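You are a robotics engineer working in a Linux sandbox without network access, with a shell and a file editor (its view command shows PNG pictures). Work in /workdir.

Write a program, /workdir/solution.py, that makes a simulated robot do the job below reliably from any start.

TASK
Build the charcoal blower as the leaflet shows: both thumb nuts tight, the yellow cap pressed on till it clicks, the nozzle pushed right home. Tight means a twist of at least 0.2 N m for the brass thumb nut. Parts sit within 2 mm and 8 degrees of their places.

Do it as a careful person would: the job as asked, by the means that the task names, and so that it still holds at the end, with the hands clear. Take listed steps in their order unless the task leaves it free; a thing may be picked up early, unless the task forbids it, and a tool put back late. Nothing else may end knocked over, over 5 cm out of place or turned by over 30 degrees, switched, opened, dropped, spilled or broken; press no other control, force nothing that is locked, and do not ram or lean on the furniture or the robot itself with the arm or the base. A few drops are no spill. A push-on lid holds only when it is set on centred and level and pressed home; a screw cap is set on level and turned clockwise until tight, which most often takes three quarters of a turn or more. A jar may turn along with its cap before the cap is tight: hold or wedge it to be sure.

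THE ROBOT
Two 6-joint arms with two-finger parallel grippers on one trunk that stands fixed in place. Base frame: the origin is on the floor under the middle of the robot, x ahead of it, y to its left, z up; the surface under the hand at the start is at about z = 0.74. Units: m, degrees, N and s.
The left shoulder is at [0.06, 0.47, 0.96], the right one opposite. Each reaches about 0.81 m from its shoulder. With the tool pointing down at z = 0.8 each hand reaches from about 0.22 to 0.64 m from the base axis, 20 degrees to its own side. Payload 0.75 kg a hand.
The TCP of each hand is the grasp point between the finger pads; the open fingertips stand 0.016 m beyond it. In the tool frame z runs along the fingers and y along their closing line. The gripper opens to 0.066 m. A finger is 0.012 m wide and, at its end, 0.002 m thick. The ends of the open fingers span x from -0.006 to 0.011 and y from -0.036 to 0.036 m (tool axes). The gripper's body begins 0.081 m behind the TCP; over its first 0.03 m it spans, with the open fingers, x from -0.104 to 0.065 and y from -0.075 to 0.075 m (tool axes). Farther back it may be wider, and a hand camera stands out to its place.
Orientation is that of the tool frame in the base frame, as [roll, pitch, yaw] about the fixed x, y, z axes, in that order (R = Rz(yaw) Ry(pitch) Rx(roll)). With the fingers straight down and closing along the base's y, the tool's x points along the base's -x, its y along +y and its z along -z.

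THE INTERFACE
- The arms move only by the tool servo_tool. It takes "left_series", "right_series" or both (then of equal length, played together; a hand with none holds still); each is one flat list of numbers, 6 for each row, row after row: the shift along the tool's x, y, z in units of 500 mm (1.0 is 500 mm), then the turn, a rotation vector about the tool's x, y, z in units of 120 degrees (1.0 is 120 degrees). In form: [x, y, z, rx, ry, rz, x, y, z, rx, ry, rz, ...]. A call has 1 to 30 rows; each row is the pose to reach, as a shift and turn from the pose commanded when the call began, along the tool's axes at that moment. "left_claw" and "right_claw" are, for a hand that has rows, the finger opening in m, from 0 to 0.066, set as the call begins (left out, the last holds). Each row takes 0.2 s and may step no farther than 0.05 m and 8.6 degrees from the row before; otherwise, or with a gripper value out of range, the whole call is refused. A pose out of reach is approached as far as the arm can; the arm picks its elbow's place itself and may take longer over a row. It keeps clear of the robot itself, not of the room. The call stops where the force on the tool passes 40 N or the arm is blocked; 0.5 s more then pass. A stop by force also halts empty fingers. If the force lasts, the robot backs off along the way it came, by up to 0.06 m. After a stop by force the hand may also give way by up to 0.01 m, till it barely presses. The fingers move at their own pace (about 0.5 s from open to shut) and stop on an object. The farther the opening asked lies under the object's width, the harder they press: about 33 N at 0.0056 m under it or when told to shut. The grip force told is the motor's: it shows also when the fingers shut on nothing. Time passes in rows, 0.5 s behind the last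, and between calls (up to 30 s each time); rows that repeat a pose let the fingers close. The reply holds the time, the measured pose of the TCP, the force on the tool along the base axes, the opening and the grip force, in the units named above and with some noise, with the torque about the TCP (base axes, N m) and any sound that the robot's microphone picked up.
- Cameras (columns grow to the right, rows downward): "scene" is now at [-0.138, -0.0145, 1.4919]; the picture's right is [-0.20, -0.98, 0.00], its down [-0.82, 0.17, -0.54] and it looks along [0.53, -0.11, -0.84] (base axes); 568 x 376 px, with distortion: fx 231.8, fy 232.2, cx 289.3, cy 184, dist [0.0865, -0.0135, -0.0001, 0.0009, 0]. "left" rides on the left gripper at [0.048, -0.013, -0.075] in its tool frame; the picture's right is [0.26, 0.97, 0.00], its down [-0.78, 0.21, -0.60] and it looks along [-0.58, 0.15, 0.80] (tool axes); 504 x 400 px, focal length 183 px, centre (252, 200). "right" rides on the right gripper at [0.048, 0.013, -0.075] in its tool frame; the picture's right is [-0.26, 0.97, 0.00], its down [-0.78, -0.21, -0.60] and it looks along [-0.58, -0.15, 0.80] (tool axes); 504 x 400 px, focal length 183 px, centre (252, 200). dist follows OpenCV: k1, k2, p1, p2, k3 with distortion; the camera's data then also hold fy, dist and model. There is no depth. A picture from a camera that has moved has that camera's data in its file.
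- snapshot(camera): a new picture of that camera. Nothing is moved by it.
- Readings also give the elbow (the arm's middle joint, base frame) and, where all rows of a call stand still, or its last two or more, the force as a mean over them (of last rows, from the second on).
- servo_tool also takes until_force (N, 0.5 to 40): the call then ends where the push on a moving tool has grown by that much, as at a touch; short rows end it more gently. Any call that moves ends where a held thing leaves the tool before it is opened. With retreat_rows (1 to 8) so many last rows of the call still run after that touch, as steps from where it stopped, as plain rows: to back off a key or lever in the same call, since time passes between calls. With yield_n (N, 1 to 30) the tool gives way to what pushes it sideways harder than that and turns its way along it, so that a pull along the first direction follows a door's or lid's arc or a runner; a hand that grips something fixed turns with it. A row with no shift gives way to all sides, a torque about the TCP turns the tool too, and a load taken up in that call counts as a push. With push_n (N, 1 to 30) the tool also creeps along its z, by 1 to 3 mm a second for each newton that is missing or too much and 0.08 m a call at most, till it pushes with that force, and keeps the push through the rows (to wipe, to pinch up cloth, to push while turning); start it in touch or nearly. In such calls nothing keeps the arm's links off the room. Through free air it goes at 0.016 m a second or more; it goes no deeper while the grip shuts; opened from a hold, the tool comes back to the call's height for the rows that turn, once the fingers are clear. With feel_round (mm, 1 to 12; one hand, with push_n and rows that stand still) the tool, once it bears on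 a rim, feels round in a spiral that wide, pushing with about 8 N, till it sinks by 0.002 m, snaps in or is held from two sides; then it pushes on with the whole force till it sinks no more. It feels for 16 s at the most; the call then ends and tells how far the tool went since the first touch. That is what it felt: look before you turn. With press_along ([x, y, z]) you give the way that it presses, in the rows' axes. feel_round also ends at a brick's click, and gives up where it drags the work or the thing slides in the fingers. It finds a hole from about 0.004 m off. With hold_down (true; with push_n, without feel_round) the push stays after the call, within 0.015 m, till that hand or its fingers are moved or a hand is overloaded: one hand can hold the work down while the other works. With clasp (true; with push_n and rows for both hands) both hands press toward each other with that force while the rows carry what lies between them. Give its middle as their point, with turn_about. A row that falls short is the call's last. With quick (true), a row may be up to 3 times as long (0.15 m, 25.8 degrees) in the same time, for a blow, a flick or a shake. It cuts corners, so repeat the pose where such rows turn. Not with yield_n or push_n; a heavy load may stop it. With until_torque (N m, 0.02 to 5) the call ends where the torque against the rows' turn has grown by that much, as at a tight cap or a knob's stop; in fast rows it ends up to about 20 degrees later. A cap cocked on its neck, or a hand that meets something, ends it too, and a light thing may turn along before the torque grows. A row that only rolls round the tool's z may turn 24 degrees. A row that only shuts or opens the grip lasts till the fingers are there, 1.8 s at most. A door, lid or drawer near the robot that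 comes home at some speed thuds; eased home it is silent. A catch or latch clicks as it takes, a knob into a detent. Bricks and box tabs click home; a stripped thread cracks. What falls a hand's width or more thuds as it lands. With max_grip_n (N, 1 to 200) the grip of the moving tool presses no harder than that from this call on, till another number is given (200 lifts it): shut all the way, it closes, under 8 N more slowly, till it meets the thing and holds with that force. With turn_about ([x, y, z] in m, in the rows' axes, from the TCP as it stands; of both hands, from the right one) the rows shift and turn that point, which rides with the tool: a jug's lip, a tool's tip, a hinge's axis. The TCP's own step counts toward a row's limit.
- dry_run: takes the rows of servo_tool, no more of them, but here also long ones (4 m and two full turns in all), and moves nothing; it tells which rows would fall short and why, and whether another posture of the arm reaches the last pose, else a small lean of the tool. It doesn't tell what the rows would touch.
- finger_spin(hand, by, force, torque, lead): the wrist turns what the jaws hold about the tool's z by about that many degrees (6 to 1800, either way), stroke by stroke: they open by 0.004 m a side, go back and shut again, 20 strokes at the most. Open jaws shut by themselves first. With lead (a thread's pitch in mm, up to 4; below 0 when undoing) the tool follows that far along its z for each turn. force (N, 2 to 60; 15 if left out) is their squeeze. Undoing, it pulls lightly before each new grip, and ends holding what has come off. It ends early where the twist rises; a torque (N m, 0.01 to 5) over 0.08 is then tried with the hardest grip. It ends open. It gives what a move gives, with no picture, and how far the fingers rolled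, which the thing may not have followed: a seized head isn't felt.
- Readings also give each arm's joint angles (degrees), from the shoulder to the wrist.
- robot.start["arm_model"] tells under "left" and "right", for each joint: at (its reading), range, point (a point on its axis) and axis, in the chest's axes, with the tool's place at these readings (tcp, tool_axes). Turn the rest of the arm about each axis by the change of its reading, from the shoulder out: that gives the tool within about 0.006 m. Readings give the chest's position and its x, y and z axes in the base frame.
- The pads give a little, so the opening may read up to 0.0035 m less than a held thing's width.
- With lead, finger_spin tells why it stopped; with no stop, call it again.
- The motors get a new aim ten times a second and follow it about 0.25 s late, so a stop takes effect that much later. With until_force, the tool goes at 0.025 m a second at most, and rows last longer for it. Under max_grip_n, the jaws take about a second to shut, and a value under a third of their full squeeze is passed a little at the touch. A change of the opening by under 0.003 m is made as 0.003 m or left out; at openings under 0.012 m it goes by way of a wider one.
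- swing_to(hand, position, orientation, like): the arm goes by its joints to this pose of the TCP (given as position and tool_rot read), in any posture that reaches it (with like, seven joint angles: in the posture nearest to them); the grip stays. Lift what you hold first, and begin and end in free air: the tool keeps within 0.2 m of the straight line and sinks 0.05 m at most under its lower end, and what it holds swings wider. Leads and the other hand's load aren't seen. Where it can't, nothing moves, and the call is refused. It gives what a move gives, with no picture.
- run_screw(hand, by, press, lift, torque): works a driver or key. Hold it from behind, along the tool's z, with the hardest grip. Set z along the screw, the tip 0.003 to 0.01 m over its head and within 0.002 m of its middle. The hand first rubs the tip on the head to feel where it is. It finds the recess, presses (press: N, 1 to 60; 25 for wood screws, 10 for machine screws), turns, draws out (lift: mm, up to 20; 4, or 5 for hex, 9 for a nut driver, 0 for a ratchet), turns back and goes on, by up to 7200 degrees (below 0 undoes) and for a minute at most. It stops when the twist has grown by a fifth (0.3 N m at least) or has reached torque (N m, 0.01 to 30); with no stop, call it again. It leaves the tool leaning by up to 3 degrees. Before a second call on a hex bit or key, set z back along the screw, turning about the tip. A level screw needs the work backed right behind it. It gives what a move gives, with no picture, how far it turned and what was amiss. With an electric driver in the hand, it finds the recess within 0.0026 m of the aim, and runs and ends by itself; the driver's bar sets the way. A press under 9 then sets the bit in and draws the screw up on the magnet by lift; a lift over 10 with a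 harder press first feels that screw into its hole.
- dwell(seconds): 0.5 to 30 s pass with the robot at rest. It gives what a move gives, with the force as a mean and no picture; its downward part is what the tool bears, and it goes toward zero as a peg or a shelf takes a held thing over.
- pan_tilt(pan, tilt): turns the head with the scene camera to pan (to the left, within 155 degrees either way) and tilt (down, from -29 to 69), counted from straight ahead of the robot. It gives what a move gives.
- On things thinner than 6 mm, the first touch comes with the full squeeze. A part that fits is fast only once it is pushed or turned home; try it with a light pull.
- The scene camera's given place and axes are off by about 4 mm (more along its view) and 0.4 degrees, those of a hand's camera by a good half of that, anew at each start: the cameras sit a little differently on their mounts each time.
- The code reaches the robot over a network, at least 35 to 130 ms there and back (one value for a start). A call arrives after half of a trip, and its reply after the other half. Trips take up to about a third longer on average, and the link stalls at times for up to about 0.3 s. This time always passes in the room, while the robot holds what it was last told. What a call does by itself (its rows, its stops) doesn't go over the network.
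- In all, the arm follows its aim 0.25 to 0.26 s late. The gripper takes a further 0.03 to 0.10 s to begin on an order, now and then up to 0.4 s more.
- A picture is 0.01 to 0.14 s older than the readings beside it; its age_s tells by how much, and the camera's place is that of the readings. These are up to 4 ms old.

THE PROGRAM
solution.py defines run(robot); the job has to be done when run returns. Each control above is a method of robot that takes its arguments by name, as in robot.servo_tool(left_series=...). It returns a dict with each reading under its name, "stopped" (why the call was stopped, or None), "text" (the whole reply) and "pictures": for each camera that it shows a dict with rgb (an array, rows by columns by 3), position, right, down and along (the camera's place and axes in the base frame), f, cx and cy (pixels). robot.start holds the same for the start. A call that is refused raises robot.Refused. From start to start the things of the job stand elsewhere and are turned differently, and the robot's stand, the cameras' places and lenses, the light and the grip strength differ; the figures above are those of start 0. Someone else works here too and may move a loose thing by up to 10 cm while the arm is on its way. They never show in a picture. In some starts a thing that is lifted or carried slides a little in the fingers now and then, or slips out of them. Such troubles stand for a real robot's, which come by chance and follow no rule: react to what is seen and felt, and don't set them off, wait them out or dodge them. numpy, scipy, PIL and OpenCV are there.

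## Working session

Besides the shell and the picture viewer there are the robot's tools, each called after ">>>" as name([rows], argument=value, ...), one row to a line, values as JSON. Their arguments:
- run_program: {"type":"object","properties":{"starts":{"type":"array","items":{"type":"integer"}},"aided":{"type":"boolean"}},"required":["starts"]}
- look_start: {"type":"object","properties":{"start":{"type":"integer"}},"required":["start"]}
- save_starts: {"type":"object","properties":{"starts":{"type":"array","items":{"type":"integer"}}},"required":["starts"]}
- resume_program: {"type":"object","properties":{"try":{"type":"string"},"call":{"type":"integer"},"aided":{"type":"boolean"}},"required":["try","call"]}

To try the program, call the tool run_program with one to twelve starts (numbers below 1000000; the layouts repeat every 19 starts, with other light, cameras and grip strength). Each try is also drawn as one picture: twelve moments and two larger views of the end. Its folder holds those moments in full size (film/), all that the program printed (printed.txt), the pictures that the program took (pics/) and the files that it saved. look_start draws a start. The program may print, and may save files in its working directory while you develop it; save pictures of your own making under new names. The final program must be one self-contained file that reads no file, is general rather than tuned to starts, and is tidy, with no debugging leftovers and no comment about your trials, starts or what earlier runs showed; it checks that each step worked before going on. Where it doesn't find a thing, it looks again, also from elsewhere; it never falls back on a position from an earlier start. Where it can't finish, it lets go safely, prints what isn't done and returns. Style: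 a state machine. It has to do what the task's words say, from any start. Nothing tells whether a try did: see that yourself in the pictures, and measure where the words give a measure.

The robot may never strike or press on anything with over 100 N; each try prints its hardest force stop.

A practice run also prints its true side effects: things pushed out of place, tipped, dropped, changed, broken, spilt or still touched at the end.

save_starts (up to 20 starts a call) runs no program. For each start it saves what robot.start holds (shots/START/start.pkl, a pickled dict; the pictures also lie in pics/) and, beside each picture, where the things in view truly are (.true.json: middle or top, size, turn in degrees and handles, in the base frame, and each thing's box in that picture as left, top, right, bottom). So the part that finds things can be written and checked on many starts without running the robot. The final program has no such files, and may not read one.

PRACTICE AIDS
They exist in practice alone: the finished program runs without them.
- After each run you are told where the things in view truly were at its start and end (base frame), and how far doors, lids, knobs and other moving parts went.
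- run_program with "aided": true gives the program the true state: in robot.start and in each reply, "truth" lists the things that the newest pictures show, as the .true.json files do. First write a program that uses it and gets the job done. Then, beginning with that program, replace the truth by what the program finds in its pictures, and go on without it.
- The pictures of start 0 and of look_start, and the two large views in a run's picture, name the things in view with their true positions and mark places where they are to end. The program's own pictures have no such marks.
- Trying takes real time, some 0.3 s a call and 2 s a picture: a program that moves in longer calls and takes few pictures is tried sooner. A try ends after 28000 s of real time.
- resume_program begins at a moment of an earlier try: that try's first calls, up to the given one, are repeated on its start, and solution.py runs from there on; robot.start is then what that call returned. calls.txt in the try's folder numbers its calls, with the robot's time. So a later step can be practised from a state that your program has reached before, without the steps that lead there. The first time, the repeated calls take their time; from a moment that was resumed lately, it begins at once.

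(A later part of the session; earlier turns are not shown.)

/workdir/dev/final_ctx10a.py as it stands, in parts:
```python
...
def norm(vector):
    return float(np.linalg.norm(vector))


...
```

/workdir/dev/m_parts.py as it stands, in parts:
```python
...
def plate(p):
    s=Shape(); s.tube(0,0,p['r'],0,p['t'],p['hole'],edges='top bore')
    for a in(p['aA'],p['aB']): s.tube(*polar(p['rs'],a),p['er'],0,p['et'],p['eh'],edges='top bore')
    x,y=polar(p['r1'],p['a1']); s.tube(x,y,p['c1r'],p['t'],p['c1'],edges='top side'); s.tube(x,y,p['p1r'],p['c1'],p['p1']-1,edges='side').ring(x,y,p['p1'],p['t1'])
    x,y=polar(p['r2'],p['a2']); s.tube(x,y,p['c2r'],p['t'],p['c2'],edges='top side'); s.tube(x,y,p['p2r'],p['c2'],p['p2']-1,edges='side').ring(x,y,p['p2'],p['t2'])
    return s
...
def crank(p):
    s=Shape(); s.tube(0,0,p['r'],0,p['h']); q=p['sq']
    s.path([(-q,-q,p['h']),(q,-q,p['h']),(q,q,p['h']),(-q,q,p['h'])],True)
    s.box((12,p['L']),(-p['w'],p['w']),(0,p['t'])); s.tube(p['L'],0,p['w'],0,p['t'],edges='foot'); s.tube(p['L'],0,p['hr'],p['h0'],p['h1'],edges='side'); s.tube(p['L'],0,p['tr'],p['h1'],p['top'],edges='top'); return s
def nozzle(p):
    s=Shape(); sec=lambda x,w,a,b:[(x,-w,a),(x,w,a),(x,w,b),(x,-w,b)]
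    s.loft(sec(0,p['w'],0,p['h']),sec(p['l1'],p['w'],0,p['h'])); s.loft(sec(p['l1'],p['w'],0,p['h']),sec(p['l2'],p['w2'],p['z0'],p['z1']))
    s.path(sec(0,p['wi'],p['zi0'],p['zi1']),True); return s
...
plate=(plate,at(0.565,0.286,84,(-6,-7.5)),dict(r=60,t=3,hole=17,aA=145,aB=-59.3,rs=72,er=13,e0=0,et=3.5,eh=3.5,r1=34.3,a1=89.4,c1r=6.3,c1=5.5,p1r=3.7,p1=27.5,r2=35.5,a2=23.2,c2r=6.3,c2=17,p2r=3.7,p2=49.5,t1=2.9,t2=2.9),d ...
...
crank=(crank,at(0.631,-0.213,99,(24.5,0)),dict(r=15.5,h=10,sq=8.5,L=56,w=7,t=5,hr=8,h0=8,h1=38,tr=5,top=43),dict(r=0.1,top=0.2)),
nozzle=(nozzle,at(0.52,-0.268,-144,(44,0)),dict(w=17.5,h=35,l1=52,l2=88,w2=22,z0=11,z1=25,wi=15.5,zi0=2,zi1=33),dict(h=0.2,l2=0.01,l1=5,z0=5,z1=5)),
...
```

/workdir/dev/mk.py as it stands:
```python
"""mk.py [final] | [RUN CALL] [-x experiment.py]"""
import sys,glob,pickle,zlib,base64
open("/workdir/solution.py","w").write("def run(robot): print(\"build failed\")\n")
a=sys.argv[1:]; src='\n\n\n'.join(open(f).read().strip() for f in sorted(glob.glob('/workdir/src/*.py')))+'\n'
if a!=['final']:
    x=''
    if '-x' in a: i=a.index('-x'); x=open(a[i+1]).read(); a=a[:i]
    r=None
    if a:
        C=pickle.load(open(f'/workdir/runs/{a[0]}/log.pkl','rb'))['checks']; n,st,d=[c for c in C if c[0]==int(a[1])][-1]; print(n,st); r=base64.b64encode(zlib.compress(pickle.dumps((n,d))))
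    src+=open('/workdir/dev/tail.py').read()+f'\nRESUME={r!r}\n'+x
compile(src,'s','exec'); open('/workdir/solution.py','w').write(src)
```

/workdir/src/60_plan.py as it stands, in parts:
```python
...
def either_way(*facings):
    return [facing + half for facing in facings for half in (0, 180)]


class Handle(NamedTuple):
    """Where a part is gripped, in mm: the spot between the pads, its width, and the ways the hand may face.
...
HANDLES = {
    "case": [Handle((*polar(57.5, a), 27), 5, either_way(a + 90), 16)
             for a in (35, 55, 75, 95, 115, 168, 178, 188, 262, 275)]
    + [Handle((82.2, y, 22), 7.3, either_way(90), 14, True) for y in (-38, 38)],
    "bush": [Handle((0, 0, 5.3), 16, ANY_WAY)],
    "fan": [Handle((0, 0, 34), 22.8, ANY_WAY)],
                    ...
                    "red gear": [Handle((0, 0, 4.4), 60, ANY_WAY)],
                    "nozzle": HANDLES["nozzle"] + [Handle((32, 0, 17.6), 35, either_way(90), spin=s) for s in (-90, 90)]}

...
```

```bash
cd /workdir && python3 - <<'E'
p='src/60_plan.py'
s=open(p).read()
a='''                    "nozzle": HANDLES["nozzle"] + [Handle((32, 0, 17.6), 35, either_way(90), spin=s) for s in (-90, 90)]}'''
b='''                    "nozzle": HANDLES["nozzle"] + [Handle((32, 0, 17.6), 35, either_way(90), spin=spin)
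                                                   for spin in (-90, 90)]}'''
assert a in s
open(p,'w').write(s.replace(a,b))
E
python3 dev/mk.py final; awk 'length>120' solution.py; wc solution.py; python3 -c "import ast;ast.parse(open('solution.py').read())"; python3 -m pyflakes solution.py 2>&1 | head; cp solution.py dev/final_ctx11a.py; cp -r src dev/old/src_ctx10
```

```text
 2084 11781 99997 solution.py
python3.13: No module named pyflakes
```

>>> run_program(starts=[285,286,287,288,289,290,291,292,293,294,295,296], aided=false)

```text
start 285: the program ran to its end; ended at 1149 s after 732 calls; force stops 0; side effects: none; picture: runs/065_start285/film.png
truly, at the start (base frame, m): bronze bush middle [0.462, -0.37, 0.745], turned -42.0 degrees; fan wheel middle [0.338, 0.226, 0.761], turned 71.0 degrees; blower side plate middle [0.589, 0.18, 0.765], turned -90.0 degrees; cream double gear middle [0.379, -0.292, 0.75], turned 47.0 degrees; red crank gear middle [0.595, -0.232, 0.75], turned -54.0 degrees; blower crank middle [0.375, -0.184, 0.761], turned -137.0 degrees; blower nozzle middle [0.686, -0.202, 0.757], turned -80.0 degrees; brass thumb nut middle [0.389, 0.078, 0.747], turned -101.0 degrees; brass thumb nut middle [0.443, 0.112, 0.747], turned -70.0 degrees; yellow crank cap middle [0.445, -0.021, 0.747], turned 111.0 degrees; blue blower case middle [0.587, -0.045, 0.77], turned -90.0 degrees
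truly, at the end (base frame, m): fan wheel middle [0.301, -0.009, 0.776], turned 56.0 degrees; blower side plate middle [0.295, -0.016, 0.805], turned -87.0 degrees; cream double gear middle [0.299, 0.026, 0.797], turned -87.0 degrees; red crank gear middle [0.332, 0.008, 0.809], turned 93.0 degrees; blower crank middle [0.333, -0.018, 0.829], turned -87.0 degrees; blower nozzle middle [0.267, -0.14, 0.758], turned -87.0 degrees; brass thumb nut middle [0.239, 0.03, 0.791], turned -139.0 degrees; brass thumb nut middle [0.34, -0.069, 0.791], turned -64.0 degrees; yellow crank cap middle [0.332, 0.008, 0.828], turned 159.0 degrees; blue faucet lever middle [0.478, 0.502, 0.746], turned -140.0 degrees; blue gland nut middle [0.46, 0.59, 0.748], turned -90.0 degrees; brass spindle middle [0.57, 0.51, 0.766], turned -90.0 degrees; black seat ring middle [0.55, 0.58, 0.745], turned -90.0 degrees
Setback in fetch: the plate has slipped in the fingers.
The blower is built.

start 286: the program ran to its end; ended at 1331 s after 833 calls; force stops 0; side effects: none; picture: runs/065_start286/film.png
truly, at the start (base frame, m): bronze bush middle [0.412, -0.152, 0.745], turned 142.0 degrees; fan wheel middle [0.424, 0.405, 0.761], turned -17.0 degrees; blower side plate middle [0.61, 0.288, 0.765], turned -32.0 degrees; cream double gear middle [0.42, -0.077, 0.75], turned 87.0 degrees; red crank gear middle [0.658, -0.188, 0.75], turned -102.0 degrees; blower crank middle [0.512, -0.096, 0.761], turned -38.0 degrees; blower nozzle middle [0.624, -0.301, 0.757], turned 87.0 degrees; brass thumb nut middle [0.463, 0.163, 0.747], turned -33.0 degrees; brass thumb nut middle [0.352, 0.061, 0.747], turned -23.0 degrees; yellow crank cap middle [0.362, 0.114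, 0.747], turned 161.0 degrees; blue blower case middle [0.587, 0.055, 0.77], turned -90.0 degrees
truly, at the end (base frame, m): fan wheel middle [0.297, -0.002, 0.776], turned -83.0 degrees; blower side plate middle [0.292, -0.01, 0.805], turned -84.0 degrees; cream double gear middle [0.294, 0.032, 0.797], turned 96.0 degrees; red crank gear middle [0.328, 0.015, 0.809], turned 6.0 degrees; blower crank middle [0.331, -0.01, 0.829], turned -84.0 degrees; blower nozzle middle [0.272, -0.135, 0.758], turned -84.0 degrees; brass thumb nut middle [0.234, 0.032, 0.791], turned 40.0 degrees; brass thumb nut middle [0.341, -0.06, 0.792], turned 135.0 degrees; yellow crank cap middle [0.328, 0.015, 0.828], turned 123.0 degrees; blue faucet lever middle [0.478, 0.602, 0.746], turned -140.0 degrees; blue gland nut middle [0.46, 0.69, 0.748], turned -90.0 degrees; brass spindle middle [0.57, 0.61, 0.766], turned -90.0 degrees; black seat ring middle [0.55, 0.68, 0.745], turned -90.0 degrees
The blower is built.

start 287: the program ran to its end; ended at 1152 s after 763 calls; force stops 0; side effects: none; picture: runs/065_start287/film.png
truly, at the start (base frame, m): bronze bush middle [0.429, 0.118, 0.745], turned -61.0 degrees; fan wheel middle [0.552, 0.271, 0.761], turned 41.0 degrees; blower side plate middle [0.749, 0.294, 0.765], turned 143.0 degrees; cream double gear middle [0.446, -0.178, 0.75], turned -80.0 degrees; red crank gear middle [0.296, -0.154, 0.75], turned -137.0 degrees; blower crank middle [0.608, -0.243, 0.761], turned -27.0 degrees; blower nozzle middle [0.488, -0.37, 0.757], turned -64.0 degrees; brass thumb nut middle [0.378, 0.082, 0.747], turned 15.0 degrees; brass thumb nut middle [0.472, -0.089, 0.747], turned 19.0 degrees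; yellow crank cap middle [0.472, -0.238, 0.747], turned 172.0 degrees; blue blower case middle [0.587, -0.045, 0.77], turned -90.0 degrees
truly, at the end (base frame, m): fan wheel middle [0.313, -0.008, 0.776], turned -16.0 degrees; blower side plate middle [0.307, -0.017, 0.805], turned -88.0 degrees; cream double gear middle [0.312, 0.025, 0.797], turned -89.0 degrees; red crank gear middle [0.345, 0.006, 0.809], turned -88.0 degrees; blower crank middle [0.345, -0.019, 0.829], turned -88.0 degrees; blower nozzle middle [0.277, -0.139, 0.758], turned -88.0 degrees; brass thumb nut middle [0.253, 0.031, 0.791], turned -53.0 degrees; brass thumb nut middle [0.352, -0.069, 0.791], turned -50.0 degrees; yellow crank cap middle [0.345, 0.006, 0.828], turned -127.0 degrees; blue faucet lever middle [0.478, 0.502, 0.746], turned -140.0 degrees; blue gland nut middle [0.46, 0.59, 0.748], turned -90.0 degrees; brass spindle middle [0.57, 0.51, 0.766], turned -90.0 degrees; black seat ring middle [0.55, 0.58, 0.745], turned -90.0 degrees
Setback in fetch: the nut lies elsewhere.
The blower is built.

start 288: the program ran to its end; ended at 1398 s after 934 calls; force stops 0; side effects: none; picture: runs/065_start288/film.png
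truly, at the start (base frame, m): bronze bush middle [0.466, -0.41, 0.745], turned 83.0 degrees; fan wheel middle [0.463, 0.023, 0.761], turned 100.0 degrees; blower side plate middle [0.702, 0.195, 0.765], turned -22.0 degrees; cream double gear middle [0.491, -0.325, 0.75], turned 57.0 degrees; red crank gear middle [0.764, -0.43, 0.75], turned 11.0 degrees; blower crank middle [0.295, -0.325, 0.761], turned 49.0 degrees; blower nozzle middle [0.631, -0.429, 0.757], turned 56.0 degrees; brass thumb nut middle [0.327, -0.009, 0.747], turned -91.0 degrees; brass thumb nut middle [0.335, -0.144, 0.747], turned -165.0 degrees; yellow crank cap middle [0.403, -0.208, 0.747], turned 164.0 degrees; blue blower case middle [0.587, -0.145, 0.77], turned -90.0 degrees
truly, at the end (base frame, m): fan wheel middle [0.302, -0.004, 0.776], turned 87.0 degrees; blower side plate middle [0.295, -0.012, 0.805], turned -93.0 degrees; cream double gear middle [0.303, 0.03, 0.797], turned 89.0 degrees; red crank gear middle [0.335, 0.008, 0.809], turned -3.0 degrees; blower crank middle [0.334, -0.017, 0.829], turned -92.0 degrees; blower nozzle middle [0.256, -0.132, 0.758], turned -93.0 degrees; brass thumb nut middle [0.245, 0.04, 0.791], turned 106.0 degrees; brass thumb nut middle [0.336, -0.068, 0.791], turned -174.0 degrees; yellow crank cap middle [0.335, 0.008, 0.828], turned 147.0 degrees; blue gland nut middle [0.46, 0.49, 0.748], turned -90.0 degrees; blue faucet lever middle [0.478, 0.402, 0.746], turned -140.0 degrees; black seat ring middle [0.55, 0.48, 0.745], turned -90.0 degrees; brass spindle middle [0.57, 0.41, 0.766], turned -90.0 degrees
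Setback in fetch: the cream gear lies elsewhere.
Setback in enter: the cream gear doesn't go on.
The blower is built.

start 289: the program ran to its end; ended at 1127 s after 721 calls; force stops 0; side effects: none; picture: runs/065_start289/film.png
truly, at the start (base frame, m): bronze bush middle [0.46, -0.002, 0.745], turned -36.0 degrees; fan wheel middle [0.314, 0.143, 0.761], turned 163.0 degrees; blower side plate middle [0.565, 0.286, 0.765], turned -6.0 degrees; cream double gear middle [0.583, -0.361, 0.75], turned -1.0 degrees; red crank gear middle [0.397, -0.271, 0.75], turned -152.0 degrees; blower crank middle [0.631, -0.213, 0.761], turned 99.0 degrees; blower nozzle middle [0.52, -0.268, 0.757], turned -144.0 degrees; brass thumb nut middle [0.515, 0.119, 0.747], turned -80.0 degrees; brass thumb nut middle [0.342, -0.075, 0.747], turned -32.0 degrees; yellow crank cap middle [0.462, -0.055, 0.747], turned 88.0 degrees; blue blower case middle [0.587, -0.045, 0.77], turned -90.0 degrees
truly, at the end (base frame, m): fan wheel middle [0.307, -0.007, 0.776], turned 137.0 degrees; blower side plate middle [0.303, -0.016, 0.805], turned -80.0 degrees; cream double gear middle [0.301, 0.026, 0.797], turned 99.0 degrees; red crank gear middle [0.336, 0.012, 0.809], turned -170.0 degrees; blower crank middle [0.341, -0.013, 0.829], turned -80.0 degrees; blower nozzle middle [0.292, -0.142, 0.758], turned -79.0 degrees; brass thumb nut middle [0.241, 0.023, 0.791], turned 163.0 degrees; brass thumb nut middle [0.355, -0.061, 0.792], turned -111.0 degrees; yellow crank cap middle [0.337, 0.012, 0.828], turned 68.0 degrees; blue faucet lever middle [0.478, 0.502, 0.746], turned -140.0 degrees; blue gland nut middle [0.46, 0.59, 0.748], turned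 -90.0 degrees; brass spindle middle [0.57, 0.51, 0.766], turned -90.0 degrees; black seat ring middle [0.55, 0.58, 0.745], turned -90.0 degrees
The blower is built.

start 290: the program ran to its end; ended at 1361 s after 888 calls; force stops 0; side effects: none; picture: runs/065_start290/film.png
truly, at the start (base frame, m): bronze bush middle [0.57, -0.092, 0.745], turned 54.0 degrees; fan wheel middle [0.426, 0.246, 0.761], turned -30.0 degrees; blower side plate middle [0.61, 0.324, 0.765], turned 10.0 degrees; cream double gear middle [0.337, 0.095, 0.75], turned -6.0 degrees; red crank gear middle [0.641, -0.104, 0.75], turned 28.0 degrees; blower crank middle [0.396, -0.128, 0.761], turned -36.0 degrees; blower nozzle middle [0.574, -0.299, 0.757], turned 143.0 degrees; brass thumb nut middle [0.544, 0.208, 0.747], turned 59.0 degrees; brass thumb nut middle [0.433, 0.065, 0.747], turned -64.0 degrees; yellow crank cap middle [0.426, -0.014, 0.747], turned -153.0 degrees; blue blower case middle [0.587, 0.055, 0.77], turned -90.0 degrees
truly, at the end (base frame, m): fan wheel middle [0.314, -0.003, 0.776], turned -83.0 degrees; blower side plate middle [0.309, -0.011, 0.805], turned -84.0 degrees; cream double gear middle [0.311, 0.031, 0.797], turned -84.0 degrees; red crank gear middle [0.345, 0.014, 0.809], turned 96.0 degrees; blower crank middle [0.347, -0.011, 0.829], turned -85.0 degrees; blower nozzle middle [0.288, -0.136, 0.758], turned -84.0 degrees; brass thumb nut middle [0.251, 0.031, 0.791], turned -45.0 degrees; brass thumb nut middle [0.357, -0.061, 0.792], turned -162.0 degrees; yellow crank cap middle [0.345, 0.014, 0.828], turned -101.0 degrees; blue faucet lever middle [0.478, 0.602, 0.746], turned -140.0 degrees; blue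 gland nut middle [0.46, 0.69, 0.748], turned -90.0 degrees; brass spindle middle [0.57, 0.61, 0.766], turned -90.0 degrees; black seat ring middle [0.55, 0.68, 0.745], turned -90.0 degrees
Setback in fetch: the bush lies elsewhere.
Setback in line_up: the plate has slipped in the fingers.
The blower is built.

start 291: the program ran to its end; ended at 1292 s after 818 calls; force stops 0; side effects: none; picture: runs/065_start291/film.png
truly, at the start (base frame, m): bronze bush middle [0.614, -0.203, 0.745], turned 137.0 degrees; fan wheel middle [0.43, 0.203, 0.761], turned 63.0 degrees; blower side plate middle [0.634, 0.318, 0.765], turned 169.0 degrees; cream double gear middle [0.546, -0.19, 0.75], turned 19.0 degrees; red crank gear middle [0.279, -0.288, 0.75], turned 39.0 degrees; blower crank middle [0.312, -0.159, 0.761], turned 167.0 degrees; blower nozzle middle [0.618, -0.329, 0.757], turned 31.0 degrees; brass thumb nut middle [0.344, 0.072, 0.747], turned 87.0 degrees; brass thumb nut middle [0.415, 0.084, 0.747], turned 106.0 degrees; yellow crank cap middle [0.465, -0.146, 0.747], turned -33.0 degrees; blue blower case middle [0.587, -0.045, 0.77], turned -90.0 degrees
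truly, at the end (base frame, m): fan wheel middle [0.309, -0.009, 0.776], turned 24.0 degrees; blower side plate middle [0.304, -0.018, 0.805], turned -84.0 degrees; cream double gear middle [0.306, 0.024, 0.797], turned 96.0 degrees; red crank gear middle [0.34, 0.007, 0.809], turned 96.0 degrees; blower crank middle [0.343, -0.017, 0.829], turned -84.0 degrees; blower nozzle middle [0.283, -0.142, 0.758], turned -84.0 degrees; brass thumb nut middle [0.247, 0.026, 0.791], turned 18.0 degrees; brass thumb nut middle [0.352, -0.068, 0.791], turned 120.0 degrees; yellow crank cap middle [0.34, 0.007, 0.828], turned 17.0 degrees; blue faucet lever middle [0.478, 0.502, 0.746], turned -140.0 degrees; blue gland nut middle [0.46, 0.59, 0.748], turned -90.0 degrees; brass spindle middle [0.57, 0.51, 0.766], turned -90.0 degrees; black seat ring middle [0.55, 0.58, 0.745], turned -90.0 degrees
Setback in line_up: the plate has slipped in the fingers.
The blower is built.

start 292: the program ran to its end; ended at 1207 s after 741 calls; force stops 0; side effects: none; picture: runs/065_start292/film.png
truly, at the start (base frame, m): bronze bush middle [0.425, 0.067, 0.745], turned -165.0 degrees; fan wheel middle [0.322, 0.206, 0.761], turned 29.0 degrees; blower side plate middle [0.675, 0.372, 0.765], turned -135.0 degrees; cream double gear middle [0.354, -0.021, 0.75], turned -170.0 degrees; red crank gear middle [0.643, -0.354, 0.75], turned -146.0 degrees; blower crank middle [0.515, -0.274, 0.761], turned -35.0 degrees; blower nozzle middle [0.507, -0.19, 0.757], turned 173.0 degrees; brass thumb nut middle [0.475, 0.155, 0.747], turned 39.0 degrees; brass thumb nut middle [0.534, 0.156, 0.747], turned -28.0 degrees; yellow crank cap middle [0.413, -0.133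, 0.747], turned -131.0 degrees; blue blower case middle [0.587, 0.005, 0.77], turned -90.0 degrees
truly, at the end (base frame, m): fan wheel middle [0.291, -0.014, 0.776], turned -8.0 degrees; blower side plate middle [0.286, -0.023, 0.805], turned -81.0 degrees; cream double gear middle [0.285, 0.019, 0.797], turned -81.0 degrees; red crank gear middle [0.32, 0.004, 0.809], turned -171.0 degrees; blower crank middle [0.324, -0.02, 0.829], turned -81.0 degrees; blower nozzle middle [0.272, -0.149, 0.758], turned -81.0 degrees; brass thumb nut middle [0.337, -0.069, 0.792], turned -34.0 degrees; brass thumb nut middle [0.226, 0.017, 0.791], turned -60.0 degrees; yellow crank cap middle [0.32, 0.004, 0.828], turned -76.0 degrees; blue faucet lever middle [0.478, 0.552, 0.746], turned -140.0 degrees; blue gland nut middle [0.46, 0.64, 0.748], turned -90.0 degrees; brass spindle middle [0.57, 0.56, 0.766], turned -90.0 degrees
The blower is built.

start 293: the program ran to its end; ended at 1233 s after 783 calls; force stops 0; side effects: none; picture: runs/065_start293/film.png
truly, at the start (base frame, m): bronze bush middle [0.686, -0.23, 0.745], turned -90.0 degrees; fan wheel middle [0.437, 0.357, 0.761], turned 97.0 degrees; blower side plate middle [0.62, 0.31, 0.765], turned -16.0 degrees; cream double gear middle [0.482, -0.067, 0.75], turned -157.0 degrees; red crank gear middle [0.465, -0.26, 0.75], turned -109.0 degrees; blower crank middle [0.302, -0.008, 0.761], turned -19.0 degrees; blower nozzle middle [0.587, -0.135, 0.757], turned -121.0 degrees; brass thumb nut middle [0.382, 0.184, 0.747], turned -30.0 degrees; brass thumb nut middle [0.45, 0.111, 0.747], turned -69.0 degrees; yellow crank cap middle [0.407, 0.04, 0.747], turned 88.0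 degrees; blue blower case middle [0.587, 0.105, 0.77], turned -90.0 degrees
truly, at the end (base frame, m): fan wheel middle [0.298, -0.01, 0.776], turned 61.0 degrees; blower side plate middle [0.293, -0.019, 0.805], turned -83.0 degrees; cream double gear middle [0.294, 0.023, 0.797], turned -83.0 degrees; red crank gear middle [0.329, 0.007, 0.809], turned -82.0 degrees; blower crank middle [0.332, -0.018, 0.829], turned -82.0 degrees; blower nozzle middle [0.277, -0.144, 0.758], turned -82.0 degrees; brass thumb nut middle [0.344, -0.067, 0.792], turned -55.0 degrees; brass thumb nut middle [0.234, 0.022, 0.791], turned -129.0 degrees; yellow crank cap middle [0.329, 0.007, 0.828], turned 50.0 degrees; blue faucet lever middle [0.478, 0.652, 0.746], turned -140.0 degrees; blue gland nut middle [0.46, 0.74, 0.748], turned -90.0 degrees
Setback in fetch: the bush doesn't show where it was.
The blower is built.

start 294: the program ran to its end; ended at 1253 s after 785 calls; force stops 0; side effects: none; picture: runs/065_start294/film.png
truly, at the start (base frame, m): bronze bush middle [0.433, -0.078, 0.745], turned 11.0 degrees; fan wheel middle [0.33, 0.324, 0.761], turned -176.0 degrees; blower side plate middle [0.573, 0.332, 0.765], turned -73.0 degrees; cream double gear middle [0.563, -0.252, 0.75], turned 105.0 degrees; red crank gear middle [0.372, 0.028, 0.75], turned -98.0 degrees; blower crank middle [0.59, -0.06, 0.761], turned 23.0 degrees; blower nozzle middle [0.464, -0.18, 0.757], turned 113.0 degrees; brass thumb nut middle [0.445, 0.203, 0.747], turned -41.0 degrees; brass thumb nut middle [0.37, 0.21, 0.747], turned 68.0 degrees; yellow crank cap middle [0.419, 0.118, 0.747], turned 86.0 degrees; blue blower case middle [0.587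, 0.105, 0.77], turned -90.0 degrees
truly, at the end (base frame, m): fan wheel middle [0.308, -0.022, 0.776], turned 161.0 degrees; blower side plate middle [0.302, -0.03, 0.805], turned -93.0 degrees; cream double gear middle [0.31, 0.011, 0.797], turned -93.0 degrees; red crank gear middle [0.342, -0.01, 0.809], turned -2.0 degrees; blower crank middle [0.341, -0.036, 0.829], turned -92.0 degrees; blower nozzle middle [0.263, -0.15, 0.758], turned -92.0 degrees; brass thumb nut middle [0.342, -0.086, 0.791], turned -34.0 degrees; brass thumb nut middle [0.251, 0.021, 0.791], turned 6.0 degrees; yellow crank cap middle [0.342, -0.01, 0.828], turned 39.0 degrees; blue faucet lever middle [0.478, 0.652, 0.746], turned -140.0 degrees; brass spindle middle [0.57, 0.66, 0.766], turned -90.0 degrees; blue gland nut middle [0.46, 0.74, 0.748], turned -90.0 degrees
Setback in draw_case: the left arm can't get there.
The blower is built.

start 295: the program ran to its end; ended at 1274 s after 797 calls; force stops 0; side effects: none; picture: runs/065_start295/film.png
truly, at the start (base frame, m): bronze bush middle [0.448, 0.227, 0.745], turned 169.0 degrees; fan wheel middle [0.358, 0.256, 0.761], turned 83.0 degrees; blower side plate middle [0.581, 0.224, 0.765], turned 70.0 degrees; cream double gear middle [0.366, -0.127, 0.75], turned 84.0 degrees; red crank gear middle [0.399, -0.215, 0.75], turned 44.0 degrees; blower crank middle [0.45, -0.02, 0.761], turned 74.0 degrees; blower nozzle middle [0.584, -0.233, 0.757], turned 59.0 degrees; brass thumb nut middle [0.447, 0.058, 0.747], turned 59.0 degrees; brass thumb nut middle [0.454, 0.141, 0.747], turned 29.0 degrees; yellow crank cap middle [0.462, -0.115, 0.747], turned 91.0 degrees; blue blower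 case middle [0.587, -0.045, 0.77], turned -90.0 degrees; blue faucet lever middle [0.478, 0.502, 0.746], turned -140.0 degrees
truly, at the end (base frame, m): fan wheel middle [0.296, -0.009, 0.776], turned 52.0 degrees; blower side plate middle [0.29, -0.016, 0.805], turned -92.0 degrees; cream double gear middle [0.297, 0.025, 0.797], turned 88.0 degrees; red crank gear middle [0.329, 0.004, 0.809], turned 89.0 degrees; blower crank middle [0.328, -0.021, 0.829], turned -91.0 degrees; blower nozzle middle [0.253, -0.138, 0.758], turned -91.0 degrees; brass thumb nut middle [0.332, -0.072, 0.791], turned 50.0 degrees; brass thumb nut middle [0.238, 0.033, 0.791], turned -23.0 degrees; yellow crank cap middle [0.329, 0.004, 0.828], turned 97.0 degrees; blue faucet lever middle [0.478, 0.502, 0.746], turned -140.0 degrees; blue gland nut middle [0.46, 0.59, 0.748], turned -90.0 degrees; brass spindle middle [0.57, 0.51, 0.766], turned -90.0 degrees; black seat ring middle [0.55, 0.58, 0.745], turned -90.0 degrees
Setback in enter: the cap doesn't go on.
Setback in recover: the cap has slipped in the fingers.
The blower is built.

start 296: the program ran to its end; ended at 1282 s after 860 calls; force stops 0; side effects: none; picture: runs/065_start296/film.png
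truly, at the start (base frame, m): bronze bush middle [0.454, 0.012, 0.745], turned -171.0 degrees; fan wheel middle [0.389, 0.229, 0.761], turned -60.0 degrees; blower side plate middle [0.571, 0.379, 0.765], turned 83.0 degrees; cream double gear middle [0.564, -0.094, 0.75], turned -149.0 degrees; red crank gear middle [0.45, -0.338, 0.75], turned -49.0 degrees; blower crank middle [0.401, -0.215, 0.761], turned 98.0 degrees; blower nozzle middle [0.628, -0.244, 0.757], turned 50.0 degrees; brass thumb nut middle [0.504, 0.212, 0.747], turned 158.0 degrees; brass thumb nut middle [0.476, 0.075, 0.747], turned -87.0 degrees; yellow crank cap middle [0.46, 0.121, 0.747], turned -23.0 degrees; blue blower case middle [0.587, 0.055, 0.77], turned -90.0 degrees
truly, at the end (base frame, m): fan wheel middle [0.308, -0.005, 0.776], turned -82.0 degrees; blower side plate middle [0.303, -0.014, 0.805], turned -83.0 degrees; cream double gear middle [0.304, 0.028, 0.797], turned -83.0 degrees; red crank gear middle [0.338, 0.012, 0.809], turned 8.0 degrees; blower crank middle [0.342, -0.012, 0.829], turned -82.0 degrees; blower nozzle middle [0.285, -0.139, 0.758], turned -83.0 degrees; brass thumb nut middle [0.244, 0.028, 0.791], turned 26.0 degrees; brass thumb nut middle [0.352, -0.062, 0.791], turned -149.0 degrees; yellow crank cap middle [0.338, 0.012, 0.828], turned -67.0 degrees; blue faucet lever middle [0.478, 0.602, 0.746], turned -140.0 degrees; blue gland nut middle [0.46, 0.69, 0.748], turned -90.0 degrees; black seat ring middle [0.55, 0.68, 0.745], turned -90.0 degrees
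Setback in line_up: the red gear has slipped in the fingers.
The blower is built.
```

```bash
cd /workdir && ls runs/065_start285 && cat runs/065_start285/printed.txt && sed -n 1,60p dev/ends.py
```

```text
calls.txt
film
film.png
pics
printed.txt
solution.py
Setback in fetch: the plate has slipped in the fingers.
The blower is built.
"""ends.py RUN.. : true place of the nozzle in the case's frame, from the last looks"""
import sys,glob,pickle,numpy as np
from scipy.optimize import least_squares
def things(l): return (l['truth']['things'] if isinstance(l['truth'],dict) else l['truth']) or []
pol=lambda r,a:(r*np.cos(np.radians(a)),r*np.sin(np.radians(a)))
NOM={'blue blower case':[(6.9,-25.1)],'fan wheel':[(0,0)],'blower side plate':[(-5.9,-7.3)],'cream double gear':[pol(34.15,89.9)],'red crank gear':[pol(35.5,23.35)],'yellow crank cap':[pol(35.5,23.35)],'brass thumb nut':[pol(72,145.1),pol(72,-59.15)]}
def solve(T):
    D={}
    for t in T: D.setdefault(t['name'],[]).append(t)
    y0=[t['yaw']+90 for n in('blue blower case','blower side plate') for t in D.get(n,[])]; A=[];B=[]
    for n,ps in NOM.items():
        for t in D.get(n,[]):
            c=np.array(t['centre'][:2])*1000; B.append(c); A.append(ps[0] if len(ps)==1 or c[1]>D['blower side plate'][0]['centre'][1]*1000 else ps[1])
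    A=np.array(A);B=np.array(B); R=lambda a:np.array([[np.cos(np.radians(a)),-np.sin(np.radians(a))],[np.sin(np.radians(a)),np.cos(np.radians(a))]])
    s=least_squares(lambda p:np.r_[(A@R(p[2]).T+p[:2]-B).ravel(),np.array(y0)-p[2]],[300,0,y0[0]]); p=s.x; z=D['blower nozzle'][0]
    return (np.array(z['centre'][:2])*1000-p[:2])@R(p[2])-(-40,-128.8),z['yaw']+90-p[2],z['tilt'],np.abs(s.fun).max(),z['centre'][2]
if __name__=='__main__':
  for r in sys.argv[1:]:
    for d in sorted(glob.glob(f'/workdir/runs/{r}*')):
        L=pickle.load(open(d+'/log.pkl','rb'))['looks']; T=things(L[-1])
        try: o=solve(T); print(d[-3:],o[0].round(1),'yaw %.1f tilt %s res %.1f z %.3f'%o[1:])
        except Exception as e: print(d[-3:],repr(e))
```

View /workdir/runs/065_start295/film.png

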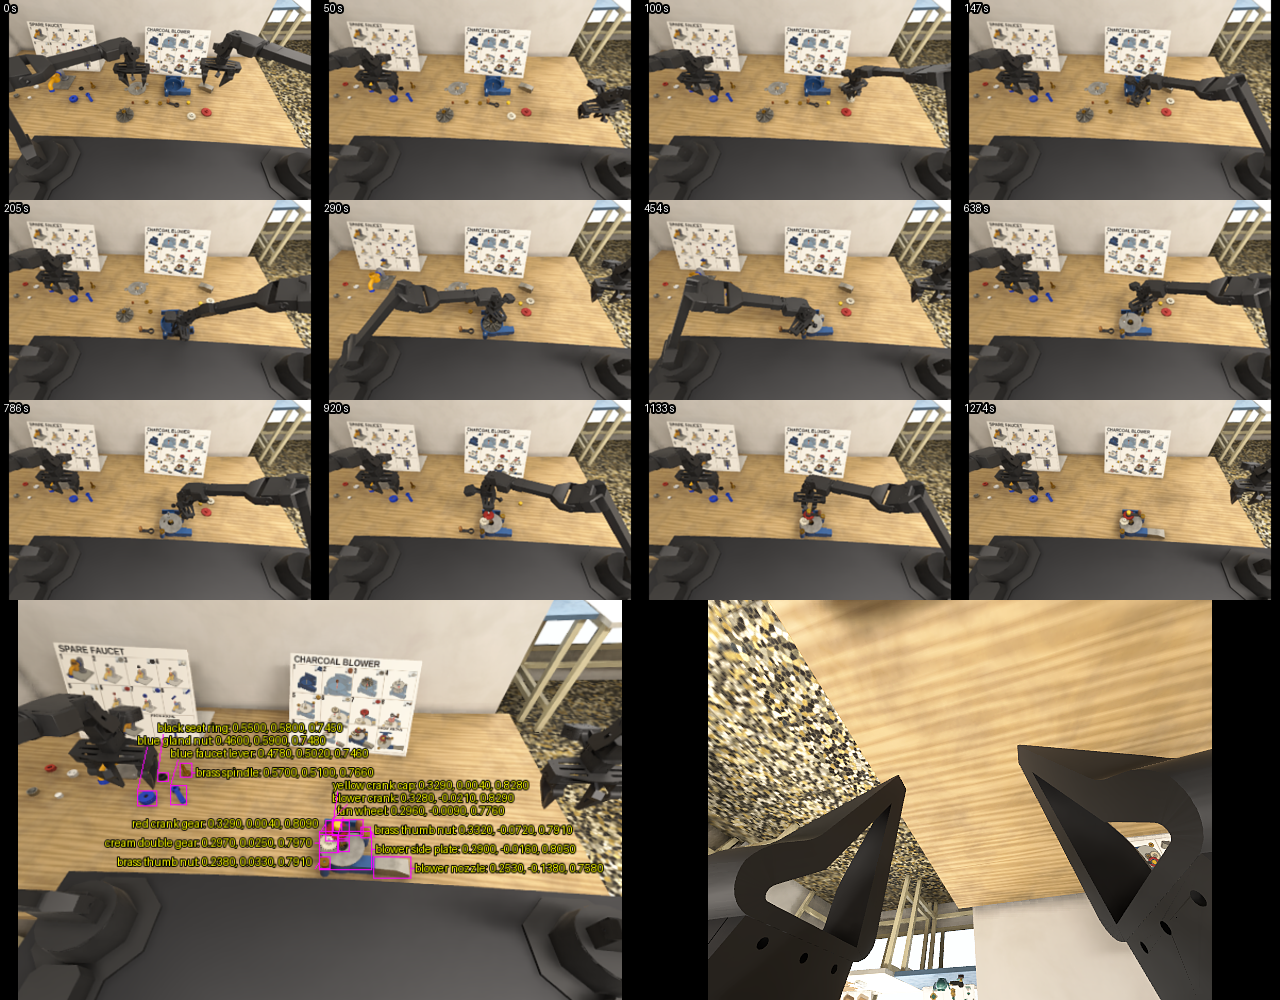

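```bash
cd /workdir && cat > dev/chk065.py <<'E'
import numpy as np
from scipy.optimize import least_squares
# start: fan, plate(+yaw), cream, red, crank(+yaw), nozzle(+yaw), nutA, nutB, cap
D={285:[(301,-9),(295,-16,-87),(299,26),(332,8),(333,-18,-87),(267,-140,-87),(239,30),(340,-69),(332,8)],
286:[(297,-2),(292,-10,-84),(294,32),(328,15),(331,-10,-84),(272,-135,-84),(234,32),(341,-60),(328,15)],
287:[(313,-8),(307,-17,-88),(312,25),(345,6),(345,-19,-88),(277,-139,-88),(253,31),(352,-69),(345,6)],
288:[(302,-4),(295,-12,-93),(303,30),(335,8),(334,-17,-92),(256,-132,-93),(245,40),(336,-68),(335,8)],
289:[(307,-7),(303,-16,-80),(301,26),(336,12),(341,-13,-80),(292,-142,-79),(241,23),(355,-61),(337,12)],
290:[(314,-3),(309,-11,-84),(311,31),(345,14),(347,-11,-85),(288,-136,-84),(251,31),(357,-61),(345,14)],
291:[(309,-9),(304,-18,-84),(306,24),(340,7),(343,-17,-84),(283,-142,-84),(247,26),(352,-68),(340,7)],
292:[(291,-14),(286,-23,-81),(285,19),(320,4),(324,-20,-81),(272,-149,-81),(226,17),(337,-69),(320,4)],
293:[(298,-10),(293,-19,-83),(294,23),(329,7),(332,-18,-82),(277,-144,-82),(234,22),(344,-67),(329,7)],
294:[(308,-22),(302,-30,-93),(310,11),(342,-10),(341,-36,-92),(263,-150,-92),(251,21),(342,-86),(342,-10)],
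295:[(296,-9),(290,-16,-92),(297,25),(329,4),(328,-21,-91),(253,-138,-91),(238,33),(332,-72),(329,4)],
296:[(308,-5),(303,-14,-83),(304,28),(338,12),(342,-12,-82),(285,-139,-83),(244,28),(352,-62),(338,12)]}
pol=lambda r,a:(r*np.cos(np.radians(a)),r*np.sin(np.radians(a)))
T=pol(35.5,23.35)
N=np.array([(0,0),(-5.9,-7.3),pol(34.15,89.9),T,(T[0],T[1]-24.9),(-40,-128.8),pol(72,145.1),pol(72,-59.15),T])
R=lambda a:np.array([[np.cos(np.radians(a)),-np.sin(np.radians(a))],[np.sin(np.radians(a)),np.cos(np.radians(a))]])
def check(k,v):
    B=np.array([x[:2] for x in v],float); m=[0,1,2,3,6,7,8]
    s=least_squares(lambda p:np.r_[(N[m]@R(p[2]).T+p[:2]-B[m]).ravel(),v[1][2]+90-p[2]],[300,0,0]); p=s.x
    e=(B-p[:2])@R(p[2])-N
    print(k,'max others %.1f'%np.linalg.norm(e[m],axis=1).max(),'crank',e[4].round(1),'%.1f'%(v[4][2]+90-p[2]),'nozzle',e[5].round(1),'%.1f'%(v[5][2]+90-p[2]))
if __name__=='__main__':
    for k,v in D.items(): check(k,v)
E
python3 dev/chk065.py; for s in 285 286 287 288 289 290 291 292 293 294 295 296; do echo -n "$s: "; grep -ci "click" runs/065_start$s/calls.txt; done; sed -n 1,5p runs/065_start285/calls.txt | cut -c1-300
```

```text
285 max others 0.9 crank [-0.5 -0.5] 0.1 nozzle [ 0.1 -1.1] 0.1
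286 max others 0.5 crank [ 0.1 -0.5] -0.2 nozzle [ 0.6 -0.4] -0.2
287 max others 0.8 crank [-0.9 -0.4] 0.3 nozzle [ 0.1 -0.3] 0.3
288 max others 0.8 crank [ 0.3 -0.2] 0.8 nozzle [ 0.6 -0.9] -0.2
289 max others 0.8 crank [-0.3 -0.8] -0.4 nozzle [ 0.9 -0.9] 0.6
290 max others 0.5 crank [-0.7 -0.3] -1.0 nozzle [ 0.2 -0.5] 0.0
291 max others 0.8 crank [0.4 0.5] 0.6 nozzle [ 1.5 -0.3] 0.6
292 max others 0.7 crank [-0.4  0.1] -0.2 nozzle [ 0.3 -1. ] -0.2
293 max others 0.9 crank [-0.2 -0.7] 0.4 nozzle [ 1.1 -0.3] 0.4
294 max others 0.7 crank [ 0.7 -1. ] 0.7 nozzle [ 0.8 -0.6] 0.7
295 max others 0.4 crank [-0.5 -0.2] 0.3 nozzle [-0.1 -1. ] 0.3
296 max others 0.7 crank [0.6 0.3] 0.9 nozzle [ 1.  -0.7] -0.1
285: 0
286: 0
287: 0
288: 0
289: 0
290: 0
291: 0
292: 0
293: 0
294: 0
295: 0
296: 0
1 10.4 s swing_to
2 11.9 s swing_to
3 16.3 s servo_tool
4 16.4 s snapshot
5 22.4 s servo_tool
```

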